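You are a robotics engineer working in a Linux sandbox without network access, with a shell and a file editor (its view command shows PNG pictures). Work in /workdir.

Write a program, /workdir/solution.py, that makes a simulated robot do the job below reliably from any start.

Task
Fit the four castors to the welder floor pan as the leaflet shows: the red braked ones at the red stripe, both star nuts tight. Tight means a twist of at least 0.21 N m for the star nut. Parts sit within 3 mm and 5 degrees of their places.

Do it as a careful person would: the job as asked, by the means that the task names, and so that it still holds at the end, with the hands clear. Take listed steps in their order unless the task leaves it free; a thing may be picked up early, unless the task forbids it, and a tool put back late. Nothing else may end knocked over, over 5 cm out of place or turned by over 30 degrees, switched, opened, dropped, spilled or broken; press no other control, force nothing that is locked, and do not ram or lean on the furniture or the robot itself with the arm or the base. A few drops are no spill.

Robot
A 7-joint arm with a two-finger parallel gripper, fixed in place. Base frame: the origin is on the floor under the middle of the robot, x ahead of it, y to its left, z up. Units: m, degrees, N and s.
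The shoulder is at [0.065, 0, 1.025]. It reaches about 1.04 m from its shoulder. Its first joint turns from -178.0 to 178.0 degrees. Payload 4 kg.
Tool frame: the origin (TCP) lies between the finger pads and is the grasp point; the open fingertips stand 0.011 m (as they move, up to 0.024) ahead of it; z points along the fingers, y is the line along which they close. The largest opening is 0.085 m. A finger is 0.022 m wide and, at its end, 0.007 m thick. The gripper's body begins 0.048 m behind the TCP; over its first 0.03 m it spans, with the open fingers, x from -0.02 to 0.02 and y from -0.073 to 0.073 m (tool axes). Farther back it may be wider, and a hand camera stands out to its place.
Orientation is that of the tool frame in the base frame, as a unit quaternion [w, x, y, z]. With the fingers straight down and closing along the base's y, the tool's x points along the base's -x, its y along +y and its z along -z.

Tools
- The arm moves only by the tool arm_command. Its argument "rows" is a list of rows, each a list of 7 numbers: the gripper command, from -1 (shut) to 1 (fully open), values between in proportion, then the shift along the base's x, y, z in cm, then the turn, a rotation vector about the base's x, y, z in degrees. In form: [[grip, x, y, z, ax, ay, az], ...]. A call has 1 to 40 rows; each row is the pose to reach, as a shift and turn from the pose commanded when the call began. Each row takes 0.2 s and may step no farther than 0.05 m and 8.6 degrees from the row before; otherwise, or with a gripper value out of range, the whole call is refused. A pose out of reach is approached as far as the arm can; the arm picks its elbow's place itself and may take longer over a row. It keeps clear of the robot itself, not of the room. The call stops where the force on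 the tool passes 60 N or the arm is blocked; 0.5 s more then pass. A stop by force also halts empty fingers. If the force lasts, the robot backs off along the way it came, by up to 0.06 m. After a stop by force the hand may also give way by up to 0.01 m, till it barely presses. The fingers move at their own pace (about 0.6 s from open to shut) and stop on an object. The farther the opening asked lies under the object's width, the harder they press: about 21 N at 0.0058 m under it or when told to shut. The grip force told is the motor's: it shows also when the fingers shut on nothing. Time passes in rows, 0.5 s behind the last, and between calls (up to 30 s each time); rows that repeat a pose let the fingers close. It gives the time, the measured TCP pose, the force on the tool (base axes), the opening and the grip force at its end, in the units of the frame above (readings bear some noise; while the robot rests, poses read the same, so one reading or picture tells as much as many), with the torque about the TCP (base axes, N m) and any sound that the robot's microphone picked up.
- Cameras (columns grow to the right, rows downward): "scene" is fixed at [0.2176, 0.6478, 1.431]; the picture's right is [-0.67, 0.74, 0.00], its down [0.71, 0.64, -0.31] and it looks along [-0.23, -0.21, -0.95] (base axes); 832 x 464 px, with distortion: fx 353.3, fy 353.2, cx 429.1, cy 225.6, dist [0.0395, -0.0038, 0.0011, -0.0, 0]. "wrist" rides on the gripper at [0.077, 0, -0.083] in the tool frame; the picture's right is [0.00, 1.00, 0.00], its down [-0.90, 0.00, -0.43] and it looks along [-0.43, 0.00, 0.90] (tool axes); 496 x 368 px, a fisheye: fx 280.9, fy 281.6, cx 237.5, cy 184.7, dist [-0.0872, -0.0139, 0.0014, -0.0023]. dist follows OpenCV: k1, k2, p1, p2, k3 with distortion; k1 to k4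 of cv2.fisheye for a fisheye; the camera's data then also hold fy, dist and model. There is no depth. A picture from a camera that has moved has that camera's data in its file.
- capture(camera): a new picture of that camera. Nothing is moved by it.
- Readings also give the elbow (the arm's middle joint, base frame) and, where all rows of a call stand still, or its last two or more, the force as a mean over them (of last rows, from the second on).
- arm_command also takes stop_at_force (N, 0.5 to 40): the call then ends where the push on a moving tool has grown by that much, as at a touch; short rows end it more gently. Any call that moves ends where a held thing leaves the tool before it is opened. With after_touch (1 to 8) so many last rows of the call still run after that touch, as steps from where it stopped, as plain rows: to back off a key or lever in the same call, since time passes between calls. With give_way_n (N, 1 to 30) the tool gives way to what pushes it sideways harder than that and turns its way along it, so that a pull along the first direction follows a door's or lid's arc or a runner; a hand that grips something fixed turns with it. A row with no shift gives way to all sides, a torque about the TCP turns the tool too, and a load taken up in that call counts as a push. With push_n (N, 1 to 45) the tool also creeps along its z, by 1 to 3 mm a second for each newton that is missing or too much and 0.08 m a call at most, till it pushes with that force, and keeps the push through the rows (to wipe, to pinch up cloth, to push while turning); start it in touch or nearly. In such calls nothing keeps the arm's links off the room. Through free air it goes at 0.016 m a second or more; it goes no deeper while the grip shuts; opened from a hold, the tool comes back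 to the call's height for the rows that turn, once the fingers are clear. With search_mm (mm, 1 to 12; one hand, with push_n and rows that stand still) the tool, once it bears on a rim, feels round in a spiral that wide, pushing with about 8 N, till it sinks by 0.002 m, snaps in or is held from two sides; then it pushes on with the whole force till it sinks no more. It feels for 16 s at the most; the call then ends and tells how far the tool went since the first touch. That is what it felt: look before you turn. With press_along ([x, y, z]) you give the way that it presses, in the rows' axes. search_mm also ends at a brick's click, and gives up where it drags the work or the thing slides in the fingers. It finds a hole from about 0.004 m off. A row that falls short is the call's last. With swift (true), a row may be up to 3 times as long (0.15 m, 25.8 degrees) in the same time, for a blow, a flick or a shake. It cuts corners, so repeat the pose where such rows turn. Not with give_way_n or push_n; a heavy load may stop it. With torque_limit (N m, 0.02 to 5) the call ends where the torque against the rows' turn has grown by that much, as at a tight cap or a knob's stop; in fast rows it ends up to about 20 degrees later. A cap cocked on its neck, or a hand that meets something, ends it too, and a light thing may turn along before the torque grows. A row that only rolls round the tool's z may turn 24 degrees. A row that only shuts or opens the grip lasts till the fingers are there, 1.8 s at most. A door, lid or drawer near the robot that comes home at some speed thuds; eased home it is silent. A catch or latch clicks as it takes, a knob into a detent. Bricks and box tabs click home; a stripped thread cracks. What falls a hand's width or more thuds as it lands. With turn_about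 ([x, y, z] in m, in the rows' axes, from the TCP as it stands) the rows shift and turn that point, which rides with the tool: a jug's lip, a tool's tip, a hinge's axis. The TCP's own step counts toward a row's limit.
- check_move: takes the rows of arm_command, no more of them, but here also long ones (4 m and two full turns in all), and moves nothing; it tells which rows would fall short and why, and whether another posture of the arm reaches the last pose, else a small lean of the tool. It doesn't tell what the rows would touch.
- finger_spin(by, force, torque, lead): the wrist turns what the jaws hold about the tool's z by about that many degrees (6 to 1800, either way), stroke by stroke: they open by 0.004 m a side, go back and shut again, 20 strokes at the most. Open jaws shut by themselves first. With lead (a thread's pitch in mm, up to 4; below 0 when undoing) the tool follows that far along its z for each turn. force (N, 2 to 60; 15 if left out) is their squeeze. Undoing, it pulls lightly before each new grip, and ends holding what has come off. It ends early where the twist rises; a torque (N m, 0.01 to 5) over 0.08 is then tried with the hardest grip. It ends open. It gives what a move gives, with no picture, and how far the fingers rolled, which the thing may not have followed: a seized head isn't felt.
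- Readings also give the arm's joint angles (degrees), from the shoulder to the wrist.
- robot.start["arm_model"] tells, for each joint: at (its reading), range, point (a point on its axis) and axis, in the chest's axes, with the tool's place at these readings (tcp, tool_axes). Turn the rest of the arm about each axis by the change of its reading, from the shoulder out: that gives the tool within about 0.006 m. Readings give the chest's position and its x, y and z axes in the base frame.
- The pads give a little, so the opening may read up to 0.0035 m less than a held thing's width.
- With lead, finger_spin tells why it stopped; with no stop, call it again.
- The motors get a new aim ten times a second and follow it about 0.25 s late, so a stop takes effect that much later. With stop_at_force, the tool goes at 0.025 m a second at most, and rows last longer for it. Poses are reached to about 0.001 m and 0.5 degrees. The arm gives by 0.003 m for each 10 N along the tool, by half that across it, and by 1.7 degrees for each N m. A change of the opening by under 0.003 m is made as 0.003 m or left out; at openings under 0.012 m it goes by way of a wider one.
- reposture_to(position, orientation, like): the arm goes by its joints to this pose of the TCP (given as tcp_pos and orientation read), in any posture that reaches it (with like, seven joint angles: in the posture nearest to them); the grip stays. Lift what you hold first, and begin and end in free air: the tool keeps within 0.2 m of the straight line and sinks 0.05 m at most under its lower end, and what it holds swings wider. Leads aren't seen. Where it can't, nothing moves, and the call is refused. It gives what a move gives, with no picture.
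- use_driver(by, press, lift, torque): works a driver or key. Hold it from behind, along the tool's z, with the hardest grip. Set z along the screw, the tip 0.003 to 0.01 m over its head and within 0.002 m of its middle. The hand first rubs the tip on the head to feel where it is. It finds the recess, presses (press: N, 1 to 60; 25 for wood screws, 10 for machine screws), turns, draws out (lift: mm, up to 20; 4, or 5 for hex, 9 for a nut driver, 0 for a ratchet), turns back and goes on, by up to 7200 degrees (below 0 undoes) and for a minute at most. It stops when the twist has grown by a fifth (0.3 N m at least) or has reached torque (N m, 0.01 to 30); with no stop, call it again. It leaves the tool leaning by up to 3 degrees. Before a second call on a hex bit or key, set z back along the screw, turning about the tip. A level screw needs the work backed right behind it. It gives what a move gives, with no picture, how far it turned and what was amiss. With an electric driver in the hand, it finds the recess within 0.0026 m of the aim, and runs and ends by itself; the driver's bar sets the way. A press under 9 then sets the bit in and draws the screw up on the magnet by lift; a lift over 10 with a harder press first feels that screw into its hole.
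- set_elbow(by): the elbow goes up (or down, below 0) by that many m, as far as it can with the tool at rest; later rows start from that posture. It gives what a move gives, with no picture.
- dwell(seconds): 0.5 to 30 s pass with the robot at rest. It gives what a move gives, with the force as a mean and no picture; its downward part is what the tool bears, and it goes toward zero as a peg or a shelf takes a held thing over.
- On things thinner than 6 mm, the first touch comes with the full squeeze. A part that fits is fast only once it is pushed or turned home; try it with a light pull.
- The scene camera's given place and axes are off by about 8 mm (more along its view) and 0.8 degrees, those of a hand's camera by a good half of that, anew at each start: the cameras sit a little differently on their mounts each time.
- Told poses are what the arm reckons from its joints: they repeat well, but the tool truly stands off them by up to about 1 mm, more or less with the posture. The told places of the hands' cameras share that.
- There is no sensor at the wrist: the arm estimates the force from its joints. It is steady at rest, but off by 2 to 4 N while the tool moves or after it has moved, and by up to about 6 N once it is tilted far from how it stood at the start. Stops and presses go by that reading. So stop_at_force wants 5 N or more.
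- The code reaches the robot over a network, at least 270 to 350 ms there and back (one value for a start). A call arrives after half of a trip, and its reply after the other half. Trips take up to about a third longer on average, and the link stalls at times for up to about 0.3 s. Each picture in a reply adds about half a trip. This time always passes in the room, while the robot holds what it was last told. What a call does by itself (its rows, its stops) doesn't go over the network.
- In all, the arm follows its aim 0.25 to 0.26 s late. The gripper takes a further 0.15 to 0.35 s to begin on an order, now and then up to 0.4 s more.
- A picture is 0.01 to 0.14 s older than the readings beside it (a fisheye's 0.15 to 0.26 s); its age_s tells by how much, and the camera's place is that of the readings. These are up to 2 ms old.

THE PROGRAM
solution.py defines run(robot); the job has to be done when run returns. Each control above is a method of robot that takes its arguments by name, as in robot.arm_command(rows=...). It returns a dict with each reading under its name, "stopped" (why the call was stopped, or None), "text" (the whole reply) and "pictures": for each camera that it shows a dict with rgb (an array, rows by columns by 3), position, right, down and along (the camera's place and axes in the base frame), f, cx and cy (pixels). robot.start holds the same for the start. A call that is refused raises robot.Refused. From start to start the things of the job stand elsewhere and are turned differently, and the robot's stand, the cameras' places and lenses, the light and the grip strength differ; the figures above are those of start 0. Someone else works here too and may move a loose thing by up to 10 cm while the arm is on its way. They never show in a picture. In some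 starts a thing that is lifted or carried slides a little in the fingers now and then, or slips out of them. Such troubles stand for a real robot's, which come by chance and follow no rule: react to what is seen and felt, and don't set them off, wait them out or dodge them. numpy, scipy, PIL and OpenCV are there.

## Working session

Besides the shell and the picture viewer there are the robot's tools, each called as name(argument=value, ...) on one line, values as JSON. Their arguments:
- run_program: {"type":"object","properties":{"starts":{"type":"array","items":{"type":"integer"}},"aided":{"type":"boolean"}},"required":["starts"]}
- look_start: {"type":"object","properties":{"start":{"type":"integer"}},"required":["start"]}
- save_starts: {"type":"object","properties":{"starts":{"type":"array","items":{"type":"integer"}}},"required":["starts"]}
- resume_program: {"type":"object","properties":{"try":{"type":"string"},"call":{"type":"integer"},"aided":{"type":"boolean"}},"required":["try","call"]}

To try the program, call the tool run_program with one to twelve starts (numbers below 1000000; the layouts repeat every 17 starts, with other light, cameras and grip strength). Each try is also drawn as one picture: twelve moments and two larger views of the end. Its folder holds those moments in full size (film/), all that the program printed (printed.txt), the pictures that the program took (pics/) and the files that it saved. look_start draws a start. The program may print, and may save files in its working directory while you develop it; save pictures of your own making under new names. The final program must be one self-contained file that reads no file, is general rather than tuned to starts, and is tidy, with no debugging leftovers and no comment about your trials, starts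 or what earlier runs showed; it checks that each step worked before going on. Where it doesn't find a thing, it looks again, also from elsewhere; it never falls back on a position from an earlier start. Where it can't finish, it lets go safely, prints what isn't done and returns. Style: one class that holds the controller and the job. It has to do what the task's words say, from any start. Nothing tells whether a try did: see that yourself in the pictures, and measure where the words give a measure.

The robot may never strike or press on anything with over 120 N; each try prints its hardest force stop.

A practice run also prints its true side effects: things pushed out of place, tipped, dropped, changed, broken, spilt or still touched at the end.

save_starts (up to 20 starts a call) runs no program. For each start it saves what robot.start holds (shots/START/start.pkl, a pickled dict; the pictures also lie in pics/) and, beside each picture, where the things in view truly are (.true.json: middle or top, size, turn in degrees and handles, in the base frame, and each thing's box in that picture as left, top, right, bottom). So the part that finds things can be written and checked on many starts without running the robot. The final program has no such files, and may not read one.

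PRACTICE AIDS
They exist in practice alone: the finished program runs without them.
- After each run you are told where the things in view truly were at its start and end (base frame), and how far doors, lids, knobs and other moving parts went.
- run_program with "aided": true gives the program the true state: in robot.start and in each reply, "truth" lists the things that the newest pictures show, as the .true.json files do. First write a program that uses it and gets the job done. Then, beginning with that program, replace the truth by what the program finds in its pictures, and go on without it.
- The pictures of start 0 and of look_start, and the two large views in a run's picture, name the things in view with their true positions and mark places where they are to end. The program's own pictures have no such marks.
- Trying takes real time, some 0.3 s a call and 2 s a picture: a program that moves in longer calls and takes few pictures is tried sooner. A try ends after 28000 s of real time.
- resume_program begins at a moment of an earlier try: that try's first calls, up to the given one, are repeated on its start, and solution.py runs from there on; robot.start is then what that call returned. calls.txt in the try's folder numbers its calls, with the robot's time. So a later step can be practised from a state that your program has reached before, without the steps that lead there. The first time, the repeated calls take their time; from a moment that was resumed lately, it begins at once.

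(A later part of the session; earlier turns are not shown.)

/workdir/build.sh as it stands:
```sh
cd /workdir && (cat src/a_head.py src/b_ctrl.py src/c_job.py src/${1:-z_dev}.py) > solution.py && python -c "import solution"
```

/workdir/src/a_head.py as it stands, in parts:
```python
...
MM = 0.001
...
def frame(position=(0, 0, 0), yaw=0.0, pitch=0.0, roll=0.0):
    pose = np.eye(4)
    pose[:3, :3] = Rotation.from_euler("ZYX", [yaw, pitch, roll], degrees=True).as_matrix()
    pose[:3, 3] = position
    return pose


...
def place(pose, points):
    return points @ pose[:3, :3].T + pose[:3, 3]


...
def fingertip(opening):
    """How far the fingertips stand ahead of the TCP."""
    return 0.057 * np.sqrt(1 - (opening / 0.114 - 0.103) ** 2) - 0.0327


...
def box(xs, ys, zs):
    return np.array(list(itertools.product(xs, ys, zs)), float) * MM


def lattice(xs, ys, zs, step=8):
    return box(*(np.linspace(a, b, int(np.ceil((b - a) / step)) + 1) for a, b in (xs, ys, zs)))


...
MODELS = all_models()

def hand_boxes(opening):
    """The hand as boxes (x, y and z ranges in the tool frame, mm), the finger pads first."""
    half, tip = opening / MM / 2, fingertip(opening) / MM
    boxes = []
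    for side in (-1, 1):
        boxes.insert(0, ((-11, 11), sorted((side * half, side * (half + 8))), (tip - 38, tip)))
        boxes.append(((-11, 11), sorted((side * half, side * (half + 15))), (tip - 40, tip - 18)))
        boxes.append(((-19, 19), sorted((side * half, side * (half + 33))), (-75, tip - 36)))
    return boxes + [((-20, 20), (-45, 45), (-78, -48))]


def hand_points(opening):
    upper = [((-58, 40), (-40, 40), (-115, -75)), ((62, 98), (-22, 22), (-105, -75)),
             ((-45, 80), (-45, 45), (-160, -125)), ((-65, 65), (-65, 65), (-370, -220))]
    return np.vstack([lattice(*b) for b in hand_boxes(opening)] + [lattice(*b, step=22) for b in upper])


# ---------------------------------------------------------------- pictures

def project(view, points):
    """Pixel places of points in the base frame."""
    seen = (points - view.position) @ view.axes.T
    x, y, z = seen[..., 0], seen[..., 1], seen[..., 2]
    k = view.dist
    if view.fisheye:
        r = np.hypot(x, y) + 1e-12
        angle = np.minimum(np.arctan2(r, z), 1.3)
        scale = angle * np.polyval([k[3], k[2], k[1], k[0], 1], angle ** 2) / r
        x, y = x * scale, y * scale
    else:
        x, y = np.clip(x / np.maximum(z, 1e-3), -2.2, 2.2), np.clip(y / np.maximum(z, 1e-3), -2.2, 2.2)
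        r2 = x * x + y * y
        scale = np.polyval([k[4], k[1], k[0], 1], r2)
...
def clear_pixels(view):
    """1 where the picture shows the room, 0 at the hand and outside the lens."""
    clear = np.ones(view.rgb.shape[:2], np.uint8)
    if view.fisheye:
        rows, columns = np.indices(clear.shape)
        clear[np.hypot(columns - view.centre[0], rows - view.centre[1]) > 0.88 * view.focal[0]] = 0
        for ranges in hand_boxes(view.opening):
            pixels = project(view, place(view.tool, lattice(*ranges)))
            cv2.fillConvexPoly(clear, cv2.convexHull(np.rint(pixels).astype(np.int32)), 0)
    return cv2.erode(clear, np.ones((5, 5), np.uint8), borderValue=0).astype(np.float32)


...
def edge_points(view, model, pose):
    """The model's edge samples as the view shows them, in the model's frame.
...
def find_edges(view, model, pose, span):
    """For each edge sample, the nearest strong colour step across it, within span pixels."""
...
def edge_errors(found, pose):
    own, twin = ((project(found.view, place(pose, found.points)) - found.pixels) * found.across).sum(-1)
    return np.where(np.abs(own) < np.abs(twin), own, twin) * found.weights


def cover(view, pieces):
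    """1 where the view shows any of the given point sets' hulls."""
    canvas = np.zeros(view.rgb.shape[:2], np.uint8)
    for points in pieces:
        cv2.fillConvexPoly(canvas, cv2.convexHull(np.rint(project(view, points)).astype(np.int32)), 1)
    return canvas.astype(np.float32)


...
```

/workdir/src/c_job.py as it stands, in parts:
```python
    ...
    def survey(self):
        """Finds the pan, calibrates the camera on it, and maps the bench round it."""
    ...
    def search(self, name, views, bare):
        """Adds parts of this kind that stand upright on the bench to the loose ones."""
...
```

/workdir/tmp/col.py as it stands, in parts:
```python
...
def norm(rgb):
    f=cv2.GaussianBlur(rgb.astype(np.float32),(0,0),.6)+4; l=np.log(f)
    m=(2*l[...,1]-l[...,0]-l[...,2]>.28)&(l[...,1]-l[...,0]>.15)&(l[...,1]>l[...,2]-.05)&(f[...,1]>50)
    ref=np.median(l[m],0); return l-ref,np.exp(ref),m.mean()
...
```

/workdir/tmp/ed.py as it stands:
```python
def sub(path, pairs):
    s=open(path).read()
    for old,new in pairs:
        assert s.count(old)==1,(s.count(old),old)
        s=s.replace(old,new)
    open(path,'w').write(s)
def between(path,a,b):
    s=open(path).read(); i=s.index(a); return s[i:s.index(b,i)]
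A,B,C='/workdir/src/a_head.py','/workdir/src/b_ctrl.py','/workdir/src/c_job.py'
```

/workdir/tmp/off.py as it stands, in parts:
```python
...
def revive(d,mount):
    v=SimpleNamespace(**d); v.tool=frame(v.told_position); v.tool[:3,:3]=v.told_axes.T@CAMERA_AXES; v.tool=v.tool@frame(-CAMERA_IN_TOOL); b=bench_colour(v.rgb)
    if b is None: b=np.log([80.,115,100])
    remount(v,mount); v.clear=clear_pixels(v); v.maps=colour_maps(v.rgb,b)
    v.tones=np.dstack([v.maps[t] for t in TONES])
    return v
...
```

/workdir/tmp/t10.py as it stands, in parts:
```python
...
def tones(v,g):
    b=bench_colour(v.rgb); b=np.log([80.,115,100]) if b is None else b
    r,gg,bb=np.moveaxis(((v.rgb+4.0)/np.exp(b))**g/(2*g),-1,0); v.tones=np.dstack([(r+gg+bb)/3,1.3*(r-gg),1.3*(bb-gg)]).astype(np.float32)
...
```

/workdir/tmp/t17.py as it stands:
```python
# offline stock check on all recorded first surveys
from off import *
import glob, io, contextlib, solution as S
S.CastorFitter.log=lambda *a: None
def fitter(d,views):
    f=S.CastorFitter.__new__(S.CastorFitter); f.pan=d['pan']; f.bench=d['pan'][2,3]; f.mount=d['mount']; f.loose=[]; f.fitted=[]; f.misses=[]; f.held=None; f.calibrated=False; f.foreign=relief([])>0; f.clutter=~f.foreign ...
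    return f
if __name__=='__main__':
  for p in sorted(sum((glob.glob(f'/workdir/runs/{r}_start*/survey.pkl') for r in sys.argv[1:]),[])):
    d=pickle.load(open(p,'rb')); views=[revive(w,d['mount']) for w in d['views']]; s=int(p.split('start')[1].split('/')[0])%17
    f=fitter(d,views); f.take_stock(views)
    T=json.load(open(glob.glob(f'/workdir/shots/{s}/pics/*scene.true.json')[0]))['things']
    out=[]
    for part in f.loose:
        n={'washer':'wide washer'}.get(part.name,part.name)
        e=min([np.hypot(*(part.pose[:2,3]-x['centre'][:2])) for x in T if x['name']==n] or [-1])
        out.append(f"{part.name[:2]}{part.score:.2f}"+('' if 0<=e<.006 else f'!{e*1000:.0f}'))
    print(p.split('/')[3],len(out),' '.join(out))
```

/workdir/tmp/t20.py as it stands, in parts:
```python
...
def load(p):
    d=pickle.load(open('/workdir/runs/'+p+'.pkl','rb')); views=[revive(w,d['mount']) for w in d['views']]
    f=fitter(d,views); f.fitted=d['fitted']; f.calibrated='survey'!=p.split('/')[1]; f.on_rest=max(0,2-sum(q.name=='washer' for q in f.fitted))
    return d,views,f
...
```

```bash
cd /workdir; grep -H "measure plain\|sits plain\|grasp plain" runs/028_*/log.txt | sed 's/runs.028_start//; s/.log.txt//' | awk '{sh=$9+0; if (sh<0.5) print}' | cut -c1-110; echo; for k in braked plain clamp washer "star n"; do for w in measure grasp hold sits; do grep -h "$w $k" runs/028_*/log.txt | python -c "
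import sys,re,numpy as np
a=np.array([[float(x) for x in re.search(r'sc (\S+) sh (\S+) n (\S+)',l).groups()] for l in sys.stdin]); print('$k','$w',len(a),'sc',np.percentile(a[:,0],[0,10,50]).round(2),'sh',np.percentile(a[:,1],[0,10,50]).round(2),'n',np.percentile(a[:,2],[0,10,50]).round())"; done; done
```

```text
60:  18 t210 grasp plain  sc 0.033 sh 0.43 n 15 d [-0.1  0.1 -0. ] 0.2 err [ 1.3 -0.1  1.3]
60:  24 t253 sits plain  sc 0.335 sh 0.20 n 30 d [-0.7 -0.6  0. ] -0.0 err [ 1.8 -0.2  2.3]
60:  27 t304 sits plain  sc 0.300 sh 0.49 n 82 d [ 0.2  0.3 -0. ] 40.8 err [3.  0.8 2.3]
60:  32 t527 measure plain  sc 0.668 sh 0.28 n 44 d [0.7 0.7 0. ] 24.0 err [0.7 1.7 2.3]
60:  35 t607 measure plain  sc 0.669 sh 0.31 n 47 d [0.1 0.6 0. ] 28.2 err [1.1 1.6 2.3]
60:  55 t1287 measure plain  sc 0.606 sh 0.47 n 73 d [-0.7  1.9 -0. ] -0.5 err [ 2.3 -0.1  2.3]
61:  18 t188 grasp plain  sc 0.031 sh 0.49 n 52 d [-0.3  0.  -0. ] 0.3 err [0.2 0.4 1. ]
62:  17 t218 measure plain  sc 0.583 sh 0.43 n 65 d [-1.5 -0.1 -0. ] 1.4 err [-1.5 -0.1  0.7]
62:  20 t297 measure plain  sc 0.530 sh 0.41 n 61 d [-1.5 -0.3 -0. ] 3.7 err [-1.5 -0.3  0.7]
62:  26 t582 measure plain  sc 0.740 sh 0.48 n 79 d [ 0.8  0.6 -0. ] -2.5 err [-0.2 -0.4  0.7]
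62:  27 t594 grasp plain  sc 0.030 sh 0.45 n 49 d [ 0.3  0.3 -0. ] -1.8 err [-0.9 -0.1  0.7]
62:  37 t694 measure plain  sc 0.590 sh 0.40 n 58 d [1.1 1.1 0. ] -6.9 err [-0.9  0.1  0.7]
62:  40 t779 measure plain  sc 0.570 sh 0.38 n 57 d [ 0.6  0.2 -0. ] -0.0 err [-0.4  0.2  0.7]
62:  56 t1800 sits plain  sc -0.219 sh 0.12 n 16 d [-0.1 -0.3 -0. ] -0.2 err [106.  -15.2  -1.7]
62:  59 t1921 measure plain  sc 0.706 sh 0.46 n 67 d [ 0.2 -0.8 -0. ] 4.3 err [ 0.2 -0.8  0.7]
64:  29 t357 grasp plain  sc 0.030 sh 0.47 n 51 d [ 0.   0.2 -0. ] -1.0 err [-0.6  0.2  0.4]
64:  39 t440 measure plain  sc 0.541 sh 0.45 n 68 d [ 0.1  1.2 -0. ] 0.2 err [-0.9  1.2  0.4]
66:  21 t242 grasp plain  sc 0.030 sh 0.42 n 47 d [ 0.1  0.3 -0. ] -0.8 err [-0.3 -1.5 -0.6]
66:  29 t286 grasp plain  sc 0.050 sh 0.43 n 43 d [ 0.7 -0.3 -0. ] 0.3 err [ 0.5 -1.3 -0.6]
66:  32 t341 grasp plain  sc 0.030 sh 0.43 n 36 d [ 0.3 -0.7  0. ] 7.6 err [ 0.6 -2.5  0.4]
66:  38 t385 sits plain  sc 0.320 sh 0.49 n 46 d [ 0.2 -0.5 -0. ] -38.0 err [-0.  -1.5  0.3]
68:  20 t236 measure plain  sc 0.549 sh 0.36 n 53 d [-0.  -0.3 -0. ] 2.8 err [-0.  -1.3  1.5]
68:  25 t393 measure plain  sc 0.548 sh 0.42 n 62 d [-0.4 -0.  -0. ] 2.2 err [ 0.6 -1.   1.5]
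68:  32 t640 grasp plain  sc 0.031 sh 0.49 n 52 d [ 0.4  0.2 -0. ] 0.3 err [ 0.1 -1.6  0.5]
68:  42 t739 measure plain  sc 0.612 sh 0.47 n 70 d [ 1.1  1.  -0. ] -0.2 err [ 0.1 -1.   1.4]
68:  43 t751 grasp plain  sc 0.030 sh 0.40 n 24 d [ 0.1  0.  -0. ] 1.0 err [-0.8 -2.   0.4]
70:  26 t242 grasp plain  sc 0.030 sh 0.45 n 15 d [ 0.5 -0.  -0. ] 0.0 err [ 1.3 -1.3  0.9]

braked measure 24 sc [0.67 0.75 0.79] sh [0.56 0.61 0.68] n [ 79.  88. 112.]
braked grasp 24 sc [0.03 0.03 0.03] sh [0.42 0.48 0.62] n [11. 21. 60.]
braked hold 50 sc [0.15 0.26 0.5 ] sh [0.15 0.32 0.58] n [ 7. 14. 46.]
braked sits 22 sc [0.31 0.35 0.45] sh [0.59 0.61 0.72] n [ 90.  96. 112.]
plain measure 39 sc [0.53 0.55 0.66] sh [0.28 0.4  0.54] n [44. 58. 87.]
plain grasp 30 sc [0.03 0.03 0.03] sh [0.4  0.43 0.57] n [13. 17. 52.]
plain hold 54 sc [0.06 0.28 0.59] sh [0.06 0.36 0.75] n [ 5. 19. 63.]
plain sits 27 sc [-0.22  0.33  0.54] sh [0.12 0.49 0.65] n [ 16.  61. 103.]
clamp measure 23 sc [0.73 0.77 0.86] sh [0.58 0.63 0.79] n [100. 112. 140.]
clamp grasp 23 sc [0.02 0.02 0.03] sh [0.51 0.53 0.72] n [56. 76. 98.]
clamp hold 46 sc [0.32 0.41 0.64] sh [0.37 0.45 0.67] n [46. 52. 90.]
clamp sits 24 sc [0.6  0.63 0.66] sh [0.47 0.54 0.69] n [ 83.  96. 122.]
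washer measure 22 sc [0.   0.78 0.8 ] sh [0.14 0.83 0.92] n [12. 73. 82.]
washer grasp 21 sc [0.02 0.02 0.02] sh [0.58 0.66 0.83] n [34. 40. 50.]
washer hold 39 sc [0.52 0.61 0.75] sh [0.53 0.62 0.75] n [31. 37. 46.]
washer sits 20 sc [-0.15  0.55  0.58] sh [0.26 0.45 0.65] n [23. 40. 57.]
star n measure 20 sc [-0.22  0.55  0.72] sh [0.   0.59 0.78] n [ 0. 38. 50.]
star n grasp 19 sc [0.03 0.03 0.03] sh [0.27 0.76 0.91] n [17. 48. 58.]
star n hold 36 sc [0.78 0.82 0.91] sh [0.78 0.82 0.91] n [50. 52. 58.]
star n sits 36 sc [0.58 0.65 0.75] sh [0.5  0.6  0.81] n [32. 39. 52.]
```

```bash
cd /workdir/tmp; cat > t53.py <<'EOF'
from t17 import *
def loadv(a):
    r,k=a.split(':'); r=r if 'start' in r else '028_start'+r
    d=pickle.load(open(f'/workdir/runs/{r}/v{int(k):03d}.pkl','rb')); return d,revive(d['view'],d['mount'])
def show(v,model,pose,label,half=160,scale=2):
    im=cv2.resize(np.clip(255*(v.rgb/255.)**0.6,0,255).astype(np.uint8),None,fx=scale,fy=scale,interpolation=cv2.INTER_CUBIC)
    f=S.find_edges(v,model,pose,1.2); ok=np.abs(S.edge_errors(f,pose))<0.7*f.weights
    p,_,_=S.edge_points(v,model,pose); px=(S.project(v,S.place(pose,p))+.5)*scale-.5
    for x,y in px[::2]: cv2.circle(im,(int(round(x)),int(round(y))),0,(255,0,255),-1)
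    for x,y in (f.pixels[ok]+.5)*scale-.5: cv2.circle(im,(int(round(x)),int(round(y))),1,(0,255,0),-1)
    c=px.mean(0); im=cv2.getRectSubPix(im,(2*half,2*half),(float(round(c[0]))-.5,float(round(c[1]))-.5))
    cv2.putText(im,label,(4,14),0,0.5,(255,255,0),1); return im
def sheet(ims,n=3):
    ims=ims+[ims[0]*0]*(-len(ims)%n); cv2.imwrite('m.png',np.vstack([np.hstack(ims[i:i+n]) for i in range(0,len(ims),n)])[...,::-1])
if __name__=='__main__':
    ims=[]
    for a in sys.argv[1:]:
        d,v=loadv(a); ims.append(show(v,S.MODELS[d['name']],d['pose'],a+' '+d['what']))
    sheet(ims)
EOF
python t53.py 60:24 60:32 62:17 68:20 66:38 64:39; grep -h " pan pan" ../runs/028_start60/log.txt | head -5 | cut -c1-100;  grep -h "measure\|sits" ../runs/028_start60/log.txt | head -5 | cut -c1-100
```

```text
  4 t106 pan pan sc 0.846 sh 0.86 n 215 d [0.1 0.5 0. ] -0.1 err [2.  0.6 2.4]
  6 t112 pan pan sc 0.841 sh 0.89 n 227 d [-0.  -0.   0.2] 0.0 err [2.  0.6 2.5]
  7 t127 pan pan sc 0.861 sh 0.77 n 227 d [-0.   0.1 -0.2] 0.0 err [2.  0.7 2.3]
  12 t170 pan pan sc 0.564 sh 0.87 n 72 d [ 0.1 -0.4  0. ] 0.4 err [2.  0.3 2.4]
  14 t175 pan pan sc 0.504 sh 0.90 n 71 d [-0.8 -0.1  0.2] -0.4 err [1.2 0.2 2.6]
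  1 t75 measure braked sc 0.801 sh 0.71 n 117 d [-0.4  0.6  0. ] -0.4 err [ 1.6 -0.4  2.3]
  8 t127 sits braked sc 0.479 sh 0.73 n 121 d [-0. -0. -0.] -0.1 err [1.1 1.  2.3]
  9 t141 measure braked sc 0.817 sh 0.68 n 120 d [0.5 0.4 0. ] 0.6 err [1.5 0.4 2.3]
  16 t190 sits braked sc 0.385 sh 0.61 n 105 d [ 0.1  0.3 -0. ] -0.3 err [1.2 0.2 2.8]
  17 t198 measure plain  sc 0.609 sh 0.61 n 94 d [-0.6 -0.2 -0. ] 3.3 err [ 1.4 -0.2  2.3]
```

View /workdir/tmp/m.png

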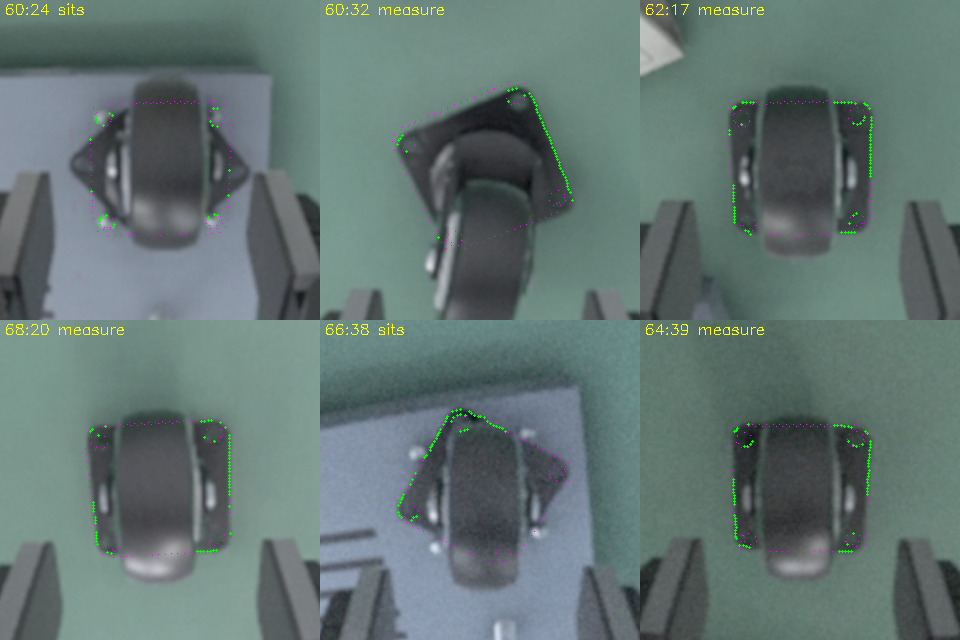

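```bash
cd /workdir/tmp; sed -n '/^  17 /,/^  25 /p' ../runs/028_start60/log.txt | cut -c1-105; sed -n '/^  19 /,/^  39 /p' ../runs/028_start66/log.txt | cut -c1-105; python t53.py 60:18 60:19 60:21 66:32 66:33 66:35
```

```text
  17 t198 measure plain  sc 0.609 sh 0.61 n 94 d [-0.6 -0.2 -0. ] 3.3 err [ 1.4 -0.2  2.3]
  18 t210 grasp plain  sc 0.033 sh 0.43 n 15 d [-0.1  0.1 -0. ] 0.2 err [ 1.3 -0.1  1.3]
  19 t217 hold plain  sc 0.676 sh 0.68 n 23 d [ 0.1 -0.   0. ] -0.2 err [1.9 0.2 0.8]
  20 t217 pan pan sc 0.527 sh 0.83 n 91 d [ 2.5  1.9 -0.4] -0.1 err [4.4 2.3 2.4]
  21 t220 hold plain  sc 0.730 sh 0.73 n 27 d [ 0. -0. -0.] -0.1 err [1.6 0.4 0.4]
  22 t220 pan pan sc 0.483 sh 0.85 n 83 d [-0.1  0.1 -0.2] -0.0 err [4.3 2.4 2.2]
plain castor down: height 5.4 end 0.0 True
SEARCHED plain castor 1.7 None
  23 t253 pan pan sc 0.566 sh 0.92 n 76 d [-1.9 -0.6  0.2] 0.4 err [ 1.4 -0.2  2.3]
  24 t253 sits plain  sc 0.335 sh 0.20 n 30 d [-0.7 -0.6  0. ] -0.0 err [ 1.8 -0.2  2.3]
SETBACK 253 the plain castor does not sit in its place
  25 t275 pan pan sc 0.775 sh 0.69 n 224 d [0.2 0.1 0.3] 0.1 err [ 1.6 -0.1  2.7]
  19 t222 sits braked sc 0.496 sh 0.62 n 102 d [ 0.4  0.1 -0. ] 0.1 err [ 0.5 -1.7  0.6]
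plain castor cost 0.0 lean 0 twists -32 -11 
  20 t229 measure plain  sc 0.692 sh 0.64 n 105 d [ 0.5  0.2 -0. ] 2.0 err [-0.5 -1.8  0.4]
  21 t242 grasp plain  sc 0.030 sh 0.42 n 47 d [ 0.1  0.3 -0. ] -0.8 err [-0.3 -1.5 -0.6]
  22 t248 hold plain  sc 0.420 sh 0.90 n 103 d [-0.4 -0.1 -3. ] 0.3 err [ 0.3 -1.7 -3.7]
  23 t248 pan pan sc 0.832 sh 0.89 n 252 d [ 0.2  0.  -0.6] -0.1 err [ 0.3 -1.  -0. ]
  24 t254 hold plain  sc 0.748 sh 0.75 n 86 d [ 0.1 -0.2  0. ] 0.2 err [-0.5 -1.6 -2.8]
  25 t254 pan pan sc 0.770 sh 0.91 n 220 d [-0.3  0.1 -0.2] -0.1 err [-0.  -0.9 -0.2]
plain castor down: height -2.8 end 0.0 True
  26 t268 pan pan sc 0.836 sh 0.88 n 254 d [ 0.1 -0.3  0. ] 0.0 err [ 0.1 -1.2 -0.2]
  27 t268 sits plain  sc 0.723 sh 0.71 n 118 d [ 0.   0.1 -0. ] -0.3 err [-0.4 -1.8 -0.2]
plain castor cost 8.7 lean 35 twists -41 -88 staged
  28 t276 measure plain  sc 0.628 sh 0.59 n 95 d [-0.3  1.  -0. ] 8.4 err [-0.3 -1.   0.4]
  29 t286 grasp plain  sc 0.050 sh 0.43 n 43 d [ 0.7 -0.3 -0. ] 0.3 err [ 0.5 -1.3 -0.6]
  30 t301 hold plain  sc 0.235 sh 0.23 n 23 d [-0.2  0.   0. ] 0.1 err [ -8.5 -15.    2.4]
plain castor cost 0.0 lean 0 twists 20 -8 
  31 t329 measure plain  sc 0.640 sh 0.50 n 77 d [ 1.3  0.3 -0. ] -0.7 err [ 0.3 -1.7  0.4]
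  32 t341 grasp plain  sc 0.030 sh 0.43 n 36 d [ 0.3 -0.7  0. ] 7.6 err [ 0.6 -2.5  0.4]
  33 t347 hold plain  sc 0.313 sh 0.31 n 26 d [ 0.2 -0.1 -0. ] -0.1 err [-0.1 -2.2 -0.6]
  34 t347 pan pan sc 0.616 sh 0.94 n 140 d [0.2 0.4 0.9] 0.2 err [ 0.3 -0.8  0.7]
  35 t353 hold plain  sc 0.349 sh 0.35 n 29 d [-0.1 -0.3  0. ] 0.4 err [ 0.  -3.2 -0.4]
  36 t353 pan pan sc 0.554 sh 0.90 n 99 d [-0.2  0.3 -0.3] -0.1 err [ 0.1 -0.5  0.5]
plain castor down: height 5.8 end 0.0 True
  stop: 381 stopped in row 5: it sank and bears again, or is held from two sides; the commanded pose is n
SEARCHED plain castor -0.1 stopped in row 5: it sank and bears again, or is held from two sides; the comm
  37 t385 pan pan sc 0.685 sh 0.89 n 124 d [-2.2  0.1 -0.1] -0.2 err [-0.1 -1.4  0.3]
  38 t385 sits plain  sc 0.320 sh 0.49 n 46 d [ 0.2 -0.5 -0. ] -38.0 err [-0.  -1.5  0.3]
SETBACK 385 the plain castor does not sit in its place
  39 t408 pan pan sc 0.766 sh 0.71 n 230 d [-0.3 -0.1  0.3] 0.0 err [-0.4 -1.4  0.6]
```

View /workdir/tmp/m.png

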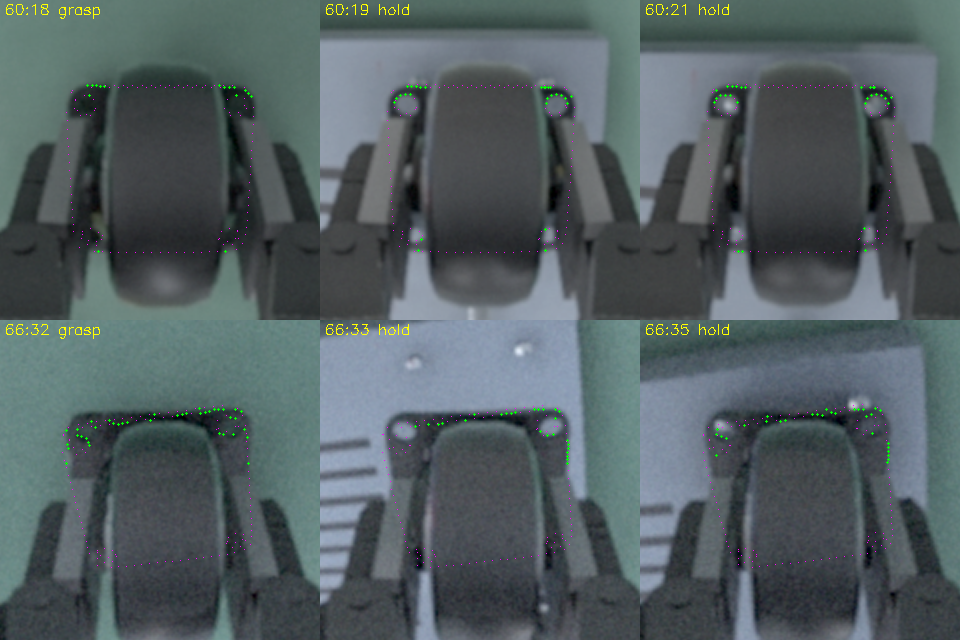

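```bash
cd /workdir/tmp; python - <<'EOF'
import re,glob,numpy as np,pickle
tot=0
for p in sorted(glob.glob('/workdir/runs/02[5-9]_start*/log.txt')):
    R=[(int(m.group(1)),float(m.group(2)),int(m.group(3)),np.array(m.group(4).split(),float)) for m in re.finditer(r'  (\d+) t\d+ pan pan sc \S+ sh (\S+) n (\d+) d .*err \[(.*)\]',open(p).read())]
    if len(R)<5: continue
    med=np.median([r[3] for r in R],0); tot+=len(R)
    bad=[(r[0],r[1],r[2],(r[3]-med).round(1).tolist()) for r in R if np.hypot(*(r[3]-med)[:2])>1.6 or abs((r[3]-med)[2])>1.5]
    if bad: print(p.split('/')[3],med.round(1),bad[:4])
print(tot)
d=pickle.load(open('/workdir/runs/028_start66/v032.pkl','rb')); print(d['truth'][1])
EOF
python - <<'EOF'
import sys; sys.path.insert(0,'/workdir/tmp')
from t53 import *
import os; os.chdir('/workdir/tmp')
ims=[]
for a in ('60:20','60:22'):
    d,v=loadv(a); m=S.MODELS['pan']; im=cv2.resize(v.rgb,None,fx=1,fy=1).copy()
    f=S.find_edges(v,m,d['pose'],1.2); ok=np.abs(S.edge_errors(f,d['pose']))<0.7*f.weights
    for (x,y),o in zip(f.pixels,ok): cv2.circle(im,(int(round(x)),int(round(y))),1,(0,255,0) if o else (255,0,255),-1)
    ims.append(im)
sheet(ims,2)
EOF
```

```text
027_start46 [-0.3  1.1  2.5] [(37, 0.87, 275, [-1.2, -1.2, -0.3])]
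028_start60 [1.5 0.  2.3] [(20, 0.83, 91, [2.9, 2.3, 0.1]), (22, 0.85, 83, [2.8, 2.4, -0.1])]
028_start62 [-1.  -0.2  0.1] [(81, 0.91, 189, [-1.4, -1.0, -0.4]), (96, 0.9, 119, [-1.5, -0.6, 0.4]), (131, 0.61, 61, [2.3, 1.4, 0.0])]
028_start64 [0.2 0.6 0.2] [(12, 0.6, 71, [-2.7, -1.3, -0.1])]
944
{'name': 'braked castor', 'centre': [0.339, 0.645, 0.752], 'size': [0.05, 0.05, 0.005], 'yaw': 44.0, 'tilt': 0, 'foot_top_z': [0.75, 0.755]}
```

View /workdir/tmp/m.png

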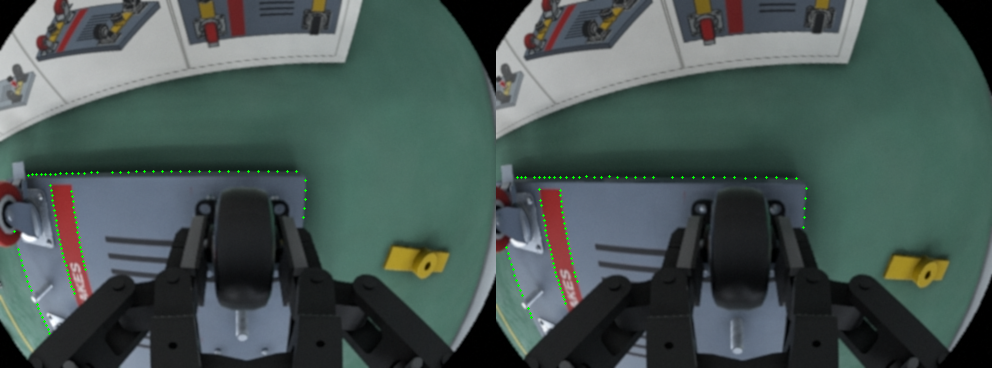

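```bash
cd /workdir/tmp; cat > t54.py <<'EOF'
from t53 import *
ims=[]
d=pickle.load(open('/workdir/runs/028_start60/survey.pkl','rb'))
V=[loadv(a)[1] for a in ('60:20','60:24','64:70','66:29')]+[revive(d['views'][3],d['mount']),loadv('66:28')[1]]
for v in V:
    c=S.clear_pixels(v); im=np.clip(255*(v.rgb/255.)**0.6,0,255).astype(np.uint8); e=(c>0)&~ndimage.binary_erosion(c>0); im[e]=(255,0,255)
    cv2.putText(im,'%.3f'%v.opening,(200,170),0,0.6,(255,255,0),1); ims.append(im[140:])
sheet(ims,2)
EOF
python t54.py
```

```text
(no output)
```

View /workdir/tmp/m.png

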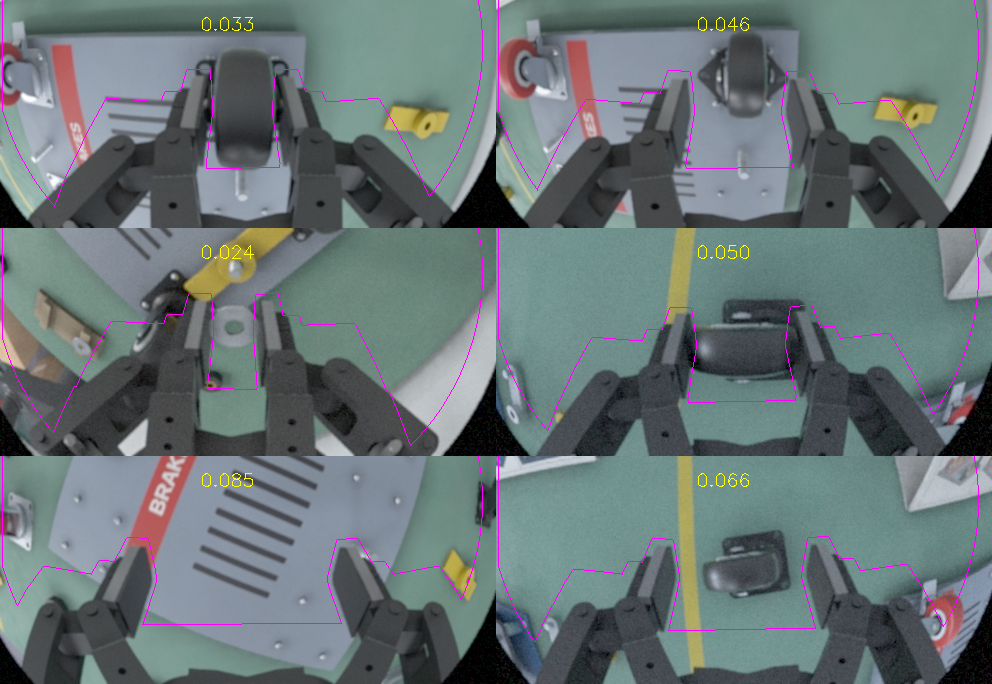

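```bash
cd /workdir/tmp; cat > t55.py <<'EOF'
from t53 import *
def hand_outline(opening):
    half, tip = opening / MM / 2, fingertip(opening) / MM
    pieces = [box((-20, 20), (-45, 45), (-90, -62))]
    for side in (-1, 1):
        def part(width, ys, zs): return lattice((-width, width), sorted(side * np.array(ys)), zs)
        pieces += [part(11, (half, half + 8), (tip - 38, tip)), part(11, (half, half + 12), (tip - 50, tip - 24)),
                   part(19, (half, half + 19), (-90, tip - 45)),
                   np.vstack([part(14, (half + 10, half + 33), (tip - 50, tip - 44)), part(14, (20, 73), (-100, -95))])]
    return pieces
if __name__=='__main__':
  ims=[]
  d=pickle.load(open('/workdir/runs/028_start60/survey.pkl','rb'))
  V=[loadv(a)[1] for a in ('60:20','60:24','64:70','66:29')]+[revive(d['views'][3],d['mount']),loadv('66:28')[1]]
  for v in V:
    c=1-S.cover(v,[S.place(v.tool,p) for p in hand_outline(v.opening)]); c=cv2.erode(c,np.ones((5,5),np.uint8))
    im=np.clip(255*(v.rgb/255.)**0.6,0,255).astype(np.uint8); e=(c>0)&~ndimage.binary_erosion(c>0); im[e]=(255,0,255)
    cv2.putText(im,'%.3f'%v.opening,(200,170),0,0.6,(255,255,0),1); ims.append(im[140:])
  sheet(ims,2)
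EOF
python t55.py
```

```text
(no output)
```

View /workdir/tmp/m.png

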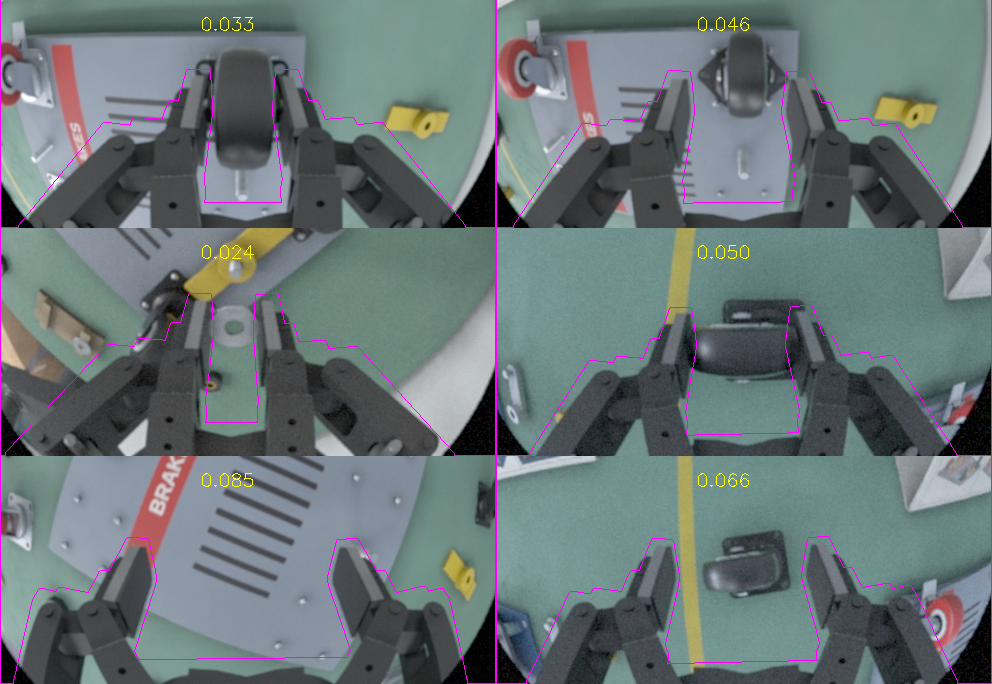

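```bash
cd /workdir/tmp; cat > e60.py <<'EOF'
from ed import *
sub(A,[('''def hand_boxes(opening):
    """The hand as boxes (x, y and z ranges in the tool frame, mm), the finger pads first."""
    half, tip = opening / MM / 2, fingertip(opening) / MM
    boxes = []
    for side in (-1, 1):
        boxes.insert(0, ((-11, 11), sorted((side * half, side * (half + 8))), (tip - 38, tip)))
        boxes.append(((-11, 11), sorted((side * half, side * (half + 15))), (tip - 40, tip - 18)))
        boxes.append(((-19, 19), sorted((side * half, side * (half + 33))), (-75, tip - 36)))
    return boxes + [((-20, 20), (-45, 45), (-78, -48))]


def hand_points(opening):
    upper = [((-58, 40), (-40, 40), (-115, -75)), ((62, 98), (-22, 22), (-105, -75)),
             ((-45, 80), (-45, 45), (-160, -125)), ((-65, 65), (-65, 65), (-370, -220))]
    return np.vstack([lattice(*b) for b in hand_boxes(opening)] + [lattice(*b, step=22) for b in upper])
''','''def hand_points(opening):
    """Points that fill the hand, the camera and the wrist with some room to spare, in the tool's frame."""
    half, tip = opening / MM / 2, fingertip(opening) / MM
    finger = np.vstack([lattice((-11, 11), (half, half + 8), (tip - 38, tip)),
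                        lattice((-11, 11), (half, half + 15), (tip - 40, tip - 18)),
                        lattice((-19, 19), (half, half + 33), (-75, tip - 36))])
    upper = [((-58, 40), (-40, 40), (-115, -75)), ((62, 98), (-22, 22), (-105, -75)),
             ((-45, 80), (-45, 45), (-160, -125)), ((-65, 65), (-65, 65), (-370, -220))]
    return np.vstack([finger, finger * (1, -1, 1), lattice((-20, 20), (-45, 45), (-78, -48))]
                     + [lattice(*ranges, step=22) for ranges in upper])


def hand_solids(opening):
    """The hand as the wrist camera sees it, in the tool's frame."""
    half, tip = opening / MM / 2, fingertip(opening) / MM
    link = [lattice((-12, 12), (half + 10, half + 33), (tip - 52, tip - 45)), lattice((-14, 14), (20, 73), (-100, -95))]
    finger = [lattice((-11, 11), (half, half + 8), (tip - 38, tip)), np.vstack(link),
              lattice((-11, 11), (half, half + 11), (tip - 50, tip - 24)),
              lattice((-19, 19), (half, half + 18), (-90, tip - 47))]
    return finger + [piece * (1, -1, 1) for piece in finger] + [box((-20, 20), (-45, 45), (-90, -62))]
'''),
('''        for ranges in hand_boxes(view.opening):
            pixels = project(view, place(view.tool, lattice(*ranges)))
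            cv2.fillConvexPoly(clear, cv2.convexHull(np.rint(pixels).astype(np.int32)), 0)
''','''        clear[cover(view, [place(view.tool, piece) for piece in hand_solids(view.opening)]) > 0] = 0
''')])
EOF
python e60.py; cd ..; sh build.sh; cd tmp; cat > t56.py <<'EOF'
# signed residuals (outward +) and noise level per start
from t53 import *
import re
for run in sorted(glob.glob('/workdir/runs/028_start*')):
    out={}
    for p in sorted(glob.glob(run+'/v*.pkl')):
        d=pickle.load(open(p,'rb'))
        if d['what'] not in('measure',) : continue
        v=revive(d['view'],d['mount']); m=S.MODELS[d['name']]; f=S.find_edges(v,m,d['pose'],2)
        if len(f.numbers)<20: continue
        e=S.edge_errors(f,d['pose'])/np.maximum(f.weights,1e-6)
        n=np.c_[m.edges[f.numbers,2:4],0*f.numbers]; sgn=np.sign(((S.project(v,S.place(d['pose'],f.points[0]+1e-4*n))-S.project(v,S.place(d['pose'],f.points[0])))*f.across).sum(1))
        ok=f.weights>0.5; out.setdefault(d['name'][:5],[]).append((np.median(-(e*sgn)[ok]),np.median(f.weights),sgn.mean()))
        noise=np.median(np.linalg.norm(v.tones[100:250,150:330][:,2:]-v.tones[100:250,150:330][:,:-2],axis=-1))
    if out: print(run[-2:],'noise %.3f'%noise,{k:np.median(x,0).round(2).tolist() for k,x in out.items()})
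EOF
python t56.py
```

```text
60 noise 0.010 {'brake': [0.09, 0.57, 1.0], 'plain': [-0.25, 0.72, 1.0], 'clamp': [0.24, 1.0, 1.0], 'washe': [0.06, 0.81, 1.0], 'star ': [0.32, 0.97, 1.0]}
61 noise 0.015 {'brake': [0.11, 0.87, 1.0], 'plain': [-0.29, 0.91, 1.0], 'clamp': [0.33, 1.0, 1.0], 'washe': [0.08, 1.0, 1.0], 'star ': [0.18, 1.0, 1.0]}
62 noise 0.012 {'brake': [0.08, 0.96, 1.0], 'plain': [-0.38, 0.62, 1.0], 'clamp': [0.2, 1.0, 1.0], 'washe': [0.16, 1.0, 1.0], 'star ': [0.31, 1.0, 1.0]}
63 noise 0.010 {'brake': [0.01, 0.96, 1.0], 'plain': [-0.16, 0.96, 1.0], 'clamp': [-0.03, 1.0, 1.0], 'washe': [-0.09, 1.0, 1.0], 'star ': [-0.1, 1.0, 1.0]}
64 noise 0.022 {'brake': [0.14, 0.75, 1.0], 'plain': [-0.18, 0.66, 1.0], 'clamp': [0.19, 1.0, 1.0], 'washe': [0.13, 0.87, 1.0]}
65 noise 0.010 {'brake': [0.07, 0.91, 1.0], 'plain': [-0.3, 0.67, 1.0], 'clamp': [0.26, 1.0, 1.0], 'washe': [0.05, 1.0, 1.0], 'star ': [0.24, 1.0, 1.0]}
66 noise 0.027 {'brake': [0.19, 0.74, 1.0], 'plain': [-0.32, 0.63, 1.0], 'clamp': [0.38, 1.0, 1.0], 'washe': [0.14, 1.0, 1.0], 'star ': [0.4, 1.0, 1.0]}
67 noise 0.012 {'brake': [0.02, 0.99, 1.0], 'plain': [-0.25, 0.97, 1.0], 'clamp': [0.08, 1.0, 1.0], 'washe': [-0.07, 1.0, 1.0]}
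68 noise 0.013 {'brake': [0.14, 0.76, 1.0], 'plain': [-0.35, 0.65, 1.0], 'clamp': [0.2, 1.0, 1.0], 'washe': [0.13, 0.92, 1.0], 'star ': [0.33, 1.0, 1.0]}
69 noise 0.013 {'brake': [0.06, 1.0, 1.0], 'plain': [-0.25, 0.86, 1.0], 'clamp': [0.27, 1.0, 1.0], 'washe': [0.0, 1.0, 1.0], 'star ': [0.09, 1.0, 1.0]}
70 noise 0.021 {'brake': [0.09, 0.93, 1.0], 'plain': [-0.25, 0.7, 1.0], 'clamp': [0.25, 1.0, 1.0], 'washe': [0.12, 1.0, 1.0], 'star ': [0.17, 1.0, 1.0]}
```

```bash
cd /workdir; grep -h "down:" runs/02[2-9]_*/log.txt | awk '{k=$1" "$2; n[k]++} END{for(k in n) print k,n[k]}'; for f in runs/02[2-9]_*/log.txt; do grep -A4 "^SEARCHED" $f | grep "SEARCHED\|sits\|down:" | cut -c1-75 | tr '\n' '|' | sed "s#^#${f:5:11} #" | cut -c1-250; [ -n "$(grep SEARCHED $f)" ] && echo; done; grep -h TURNED runs/028*/log.txt | cut -c1-110
```

```text
plain castor 46
star nut 26
clamp bar 33
washer down: 28
braked castor 48
024_start52 SEARCHED washer 5.4 stopped in row 5: it sank and bears again, or is held f|  84 t976 sits washer sc 0.556 sh 0.80 n 70 d [-0.2  0.3 -0. ] -0.0 err [-0|

025_start49 SEARCHED braked castor -0.3 None|  20 t492 sits braked sc 0.360 sh 0.87 n 127 d [ 0.4  0.  -0. ] 0.3 err [-0|

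027_start46 SEARCHED braked castor 3.3 None|SEARCHED braked castor 3.2 None|

027_start52 SEARCHED plain castor 0.5 stopped in row 5: it sank and bears again, or is |  40 t637 sits plain  sc 0.599 sh 0.62 n 93 d [ 0.4 -0.1 -0. ] -0.2 err [-0|

028_start60 SEARCHED plain castor 1.7 None|  24 t253 sits plain  sc 0.335 sh 0.20 n 30 d [-0.7 -0.6  0. ] -0.0 err [ 1|

028_start62 SEARCHED braked castor -0.1 None|  16 t201 sits braked sc 0.350 sh 0.76 n 115 d [ 0.   0.9 -0. ] 0.5 err [-1|

028_start64 SEARCHED braked castor 3.3 None|SEARCHED braked castor 3.1 None|SEARCHED braked castor 2.9 None|  16 t231 sits braked sc 0.395 sh 0.59 n 90 d [ 0.1  0.5 -0. ] -0.0 err [-0|

028_start66 SEARCHED plain castor -0.1 stopped in row 5: it sank and bears again, or is|  38 t385 sits plain  sc 0.320 sh 0.49 n 46 d [ 0.2 -0.5 -0. ] -38.0 err [-|

028_start68 SEARCHED plain castor 0.9 None|  49 t806 sits plain  sc 0.527 sh 0.55 n 78 d [-0.3 -0.1 -0. ] -0.3 err [-0|

028_start69 SEARCHED braked castor 0.7 None|  16 t194 sits braked sc 0.526 sh 0.71 n 115 d [ 0.2 -0.2  0. ] -0.1 err [0|

029_start50 SEARCHED star nut 7.5 stopped in row 5: it sank and bears again, or is held|  104 t2008 sits star n sc 0.752 sh 0.98 n 63 d [ 0.3  0.  -0. ] 0.0 err [-|

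TURNED 50 [-0.   -0.02 -0.01  0.05  0.09  0.39  0.32]
TURNED 50 [ 0.03  0.02 -0.02  0.17  0.13  0.34  0.62]
TURNED 50 [-0.01 -0.02 -0.17  0.03  0.15  0.35  0.48]
TURNED 50 [-0.05  0.01 -0.04 -0.01 -0.13  0.28  0.67]
TURNED 51 [-0.06 -0.02  0.06  0.03  0.16  0.2   0.29  0.31]
TURNED 51 [ 0.   -0.01  0.07  0.03  0.14  0.14  0.35  0.35]
TURNED 51 [0.07 0.   0.07 0.06 0.17 0.14 0.22 0.25]
TURNED 53 [-0.01  0.01 -0.02  0.01  0.14  0.37  0.03  0.09  0.12  0.25]
TURNED 56 [ 0.04  0.   -0.04  0.07  0.09  0.14  0.17 -0.06  0.07  0.2   0.22  0.16
TURNED 50 [ 0.02 -0.02  0.02 -0.03  0.15  0.3   0.27]
TURNED 50 [-0.14  0.03 -0.03 -0.03  0.04  0.31  0.44]
TURNED 52 [-0.02 -0.02  0.01  0.06  0.13  0.03  0.43 -0.03  0.25]
TURNED 53 [-0.    0.01 -0.01  0.05  0.17  0.2   0.2   0.17  0.3   0.28]
TURNED 50 [-0.04 -0.03  0.02  0.03  0.15  0.39  0.25]
TURNED 52 [-0.02  0.02 -0.04 -0.02  0.12  0.22  0.16  0.18  0.32]
TURNED 50 [-0.02  0.03 -0.03  0.04  0.13  0.23  0.24]
TURNED 52 [-0.02 -0.01  0.03  0.03  0.09  0.22  0.19  0.15  0.31]
TURNED 52 [-0.   -0.01  0.03  0.02  0.16  0.19  0.24  0.17  0.29]
```

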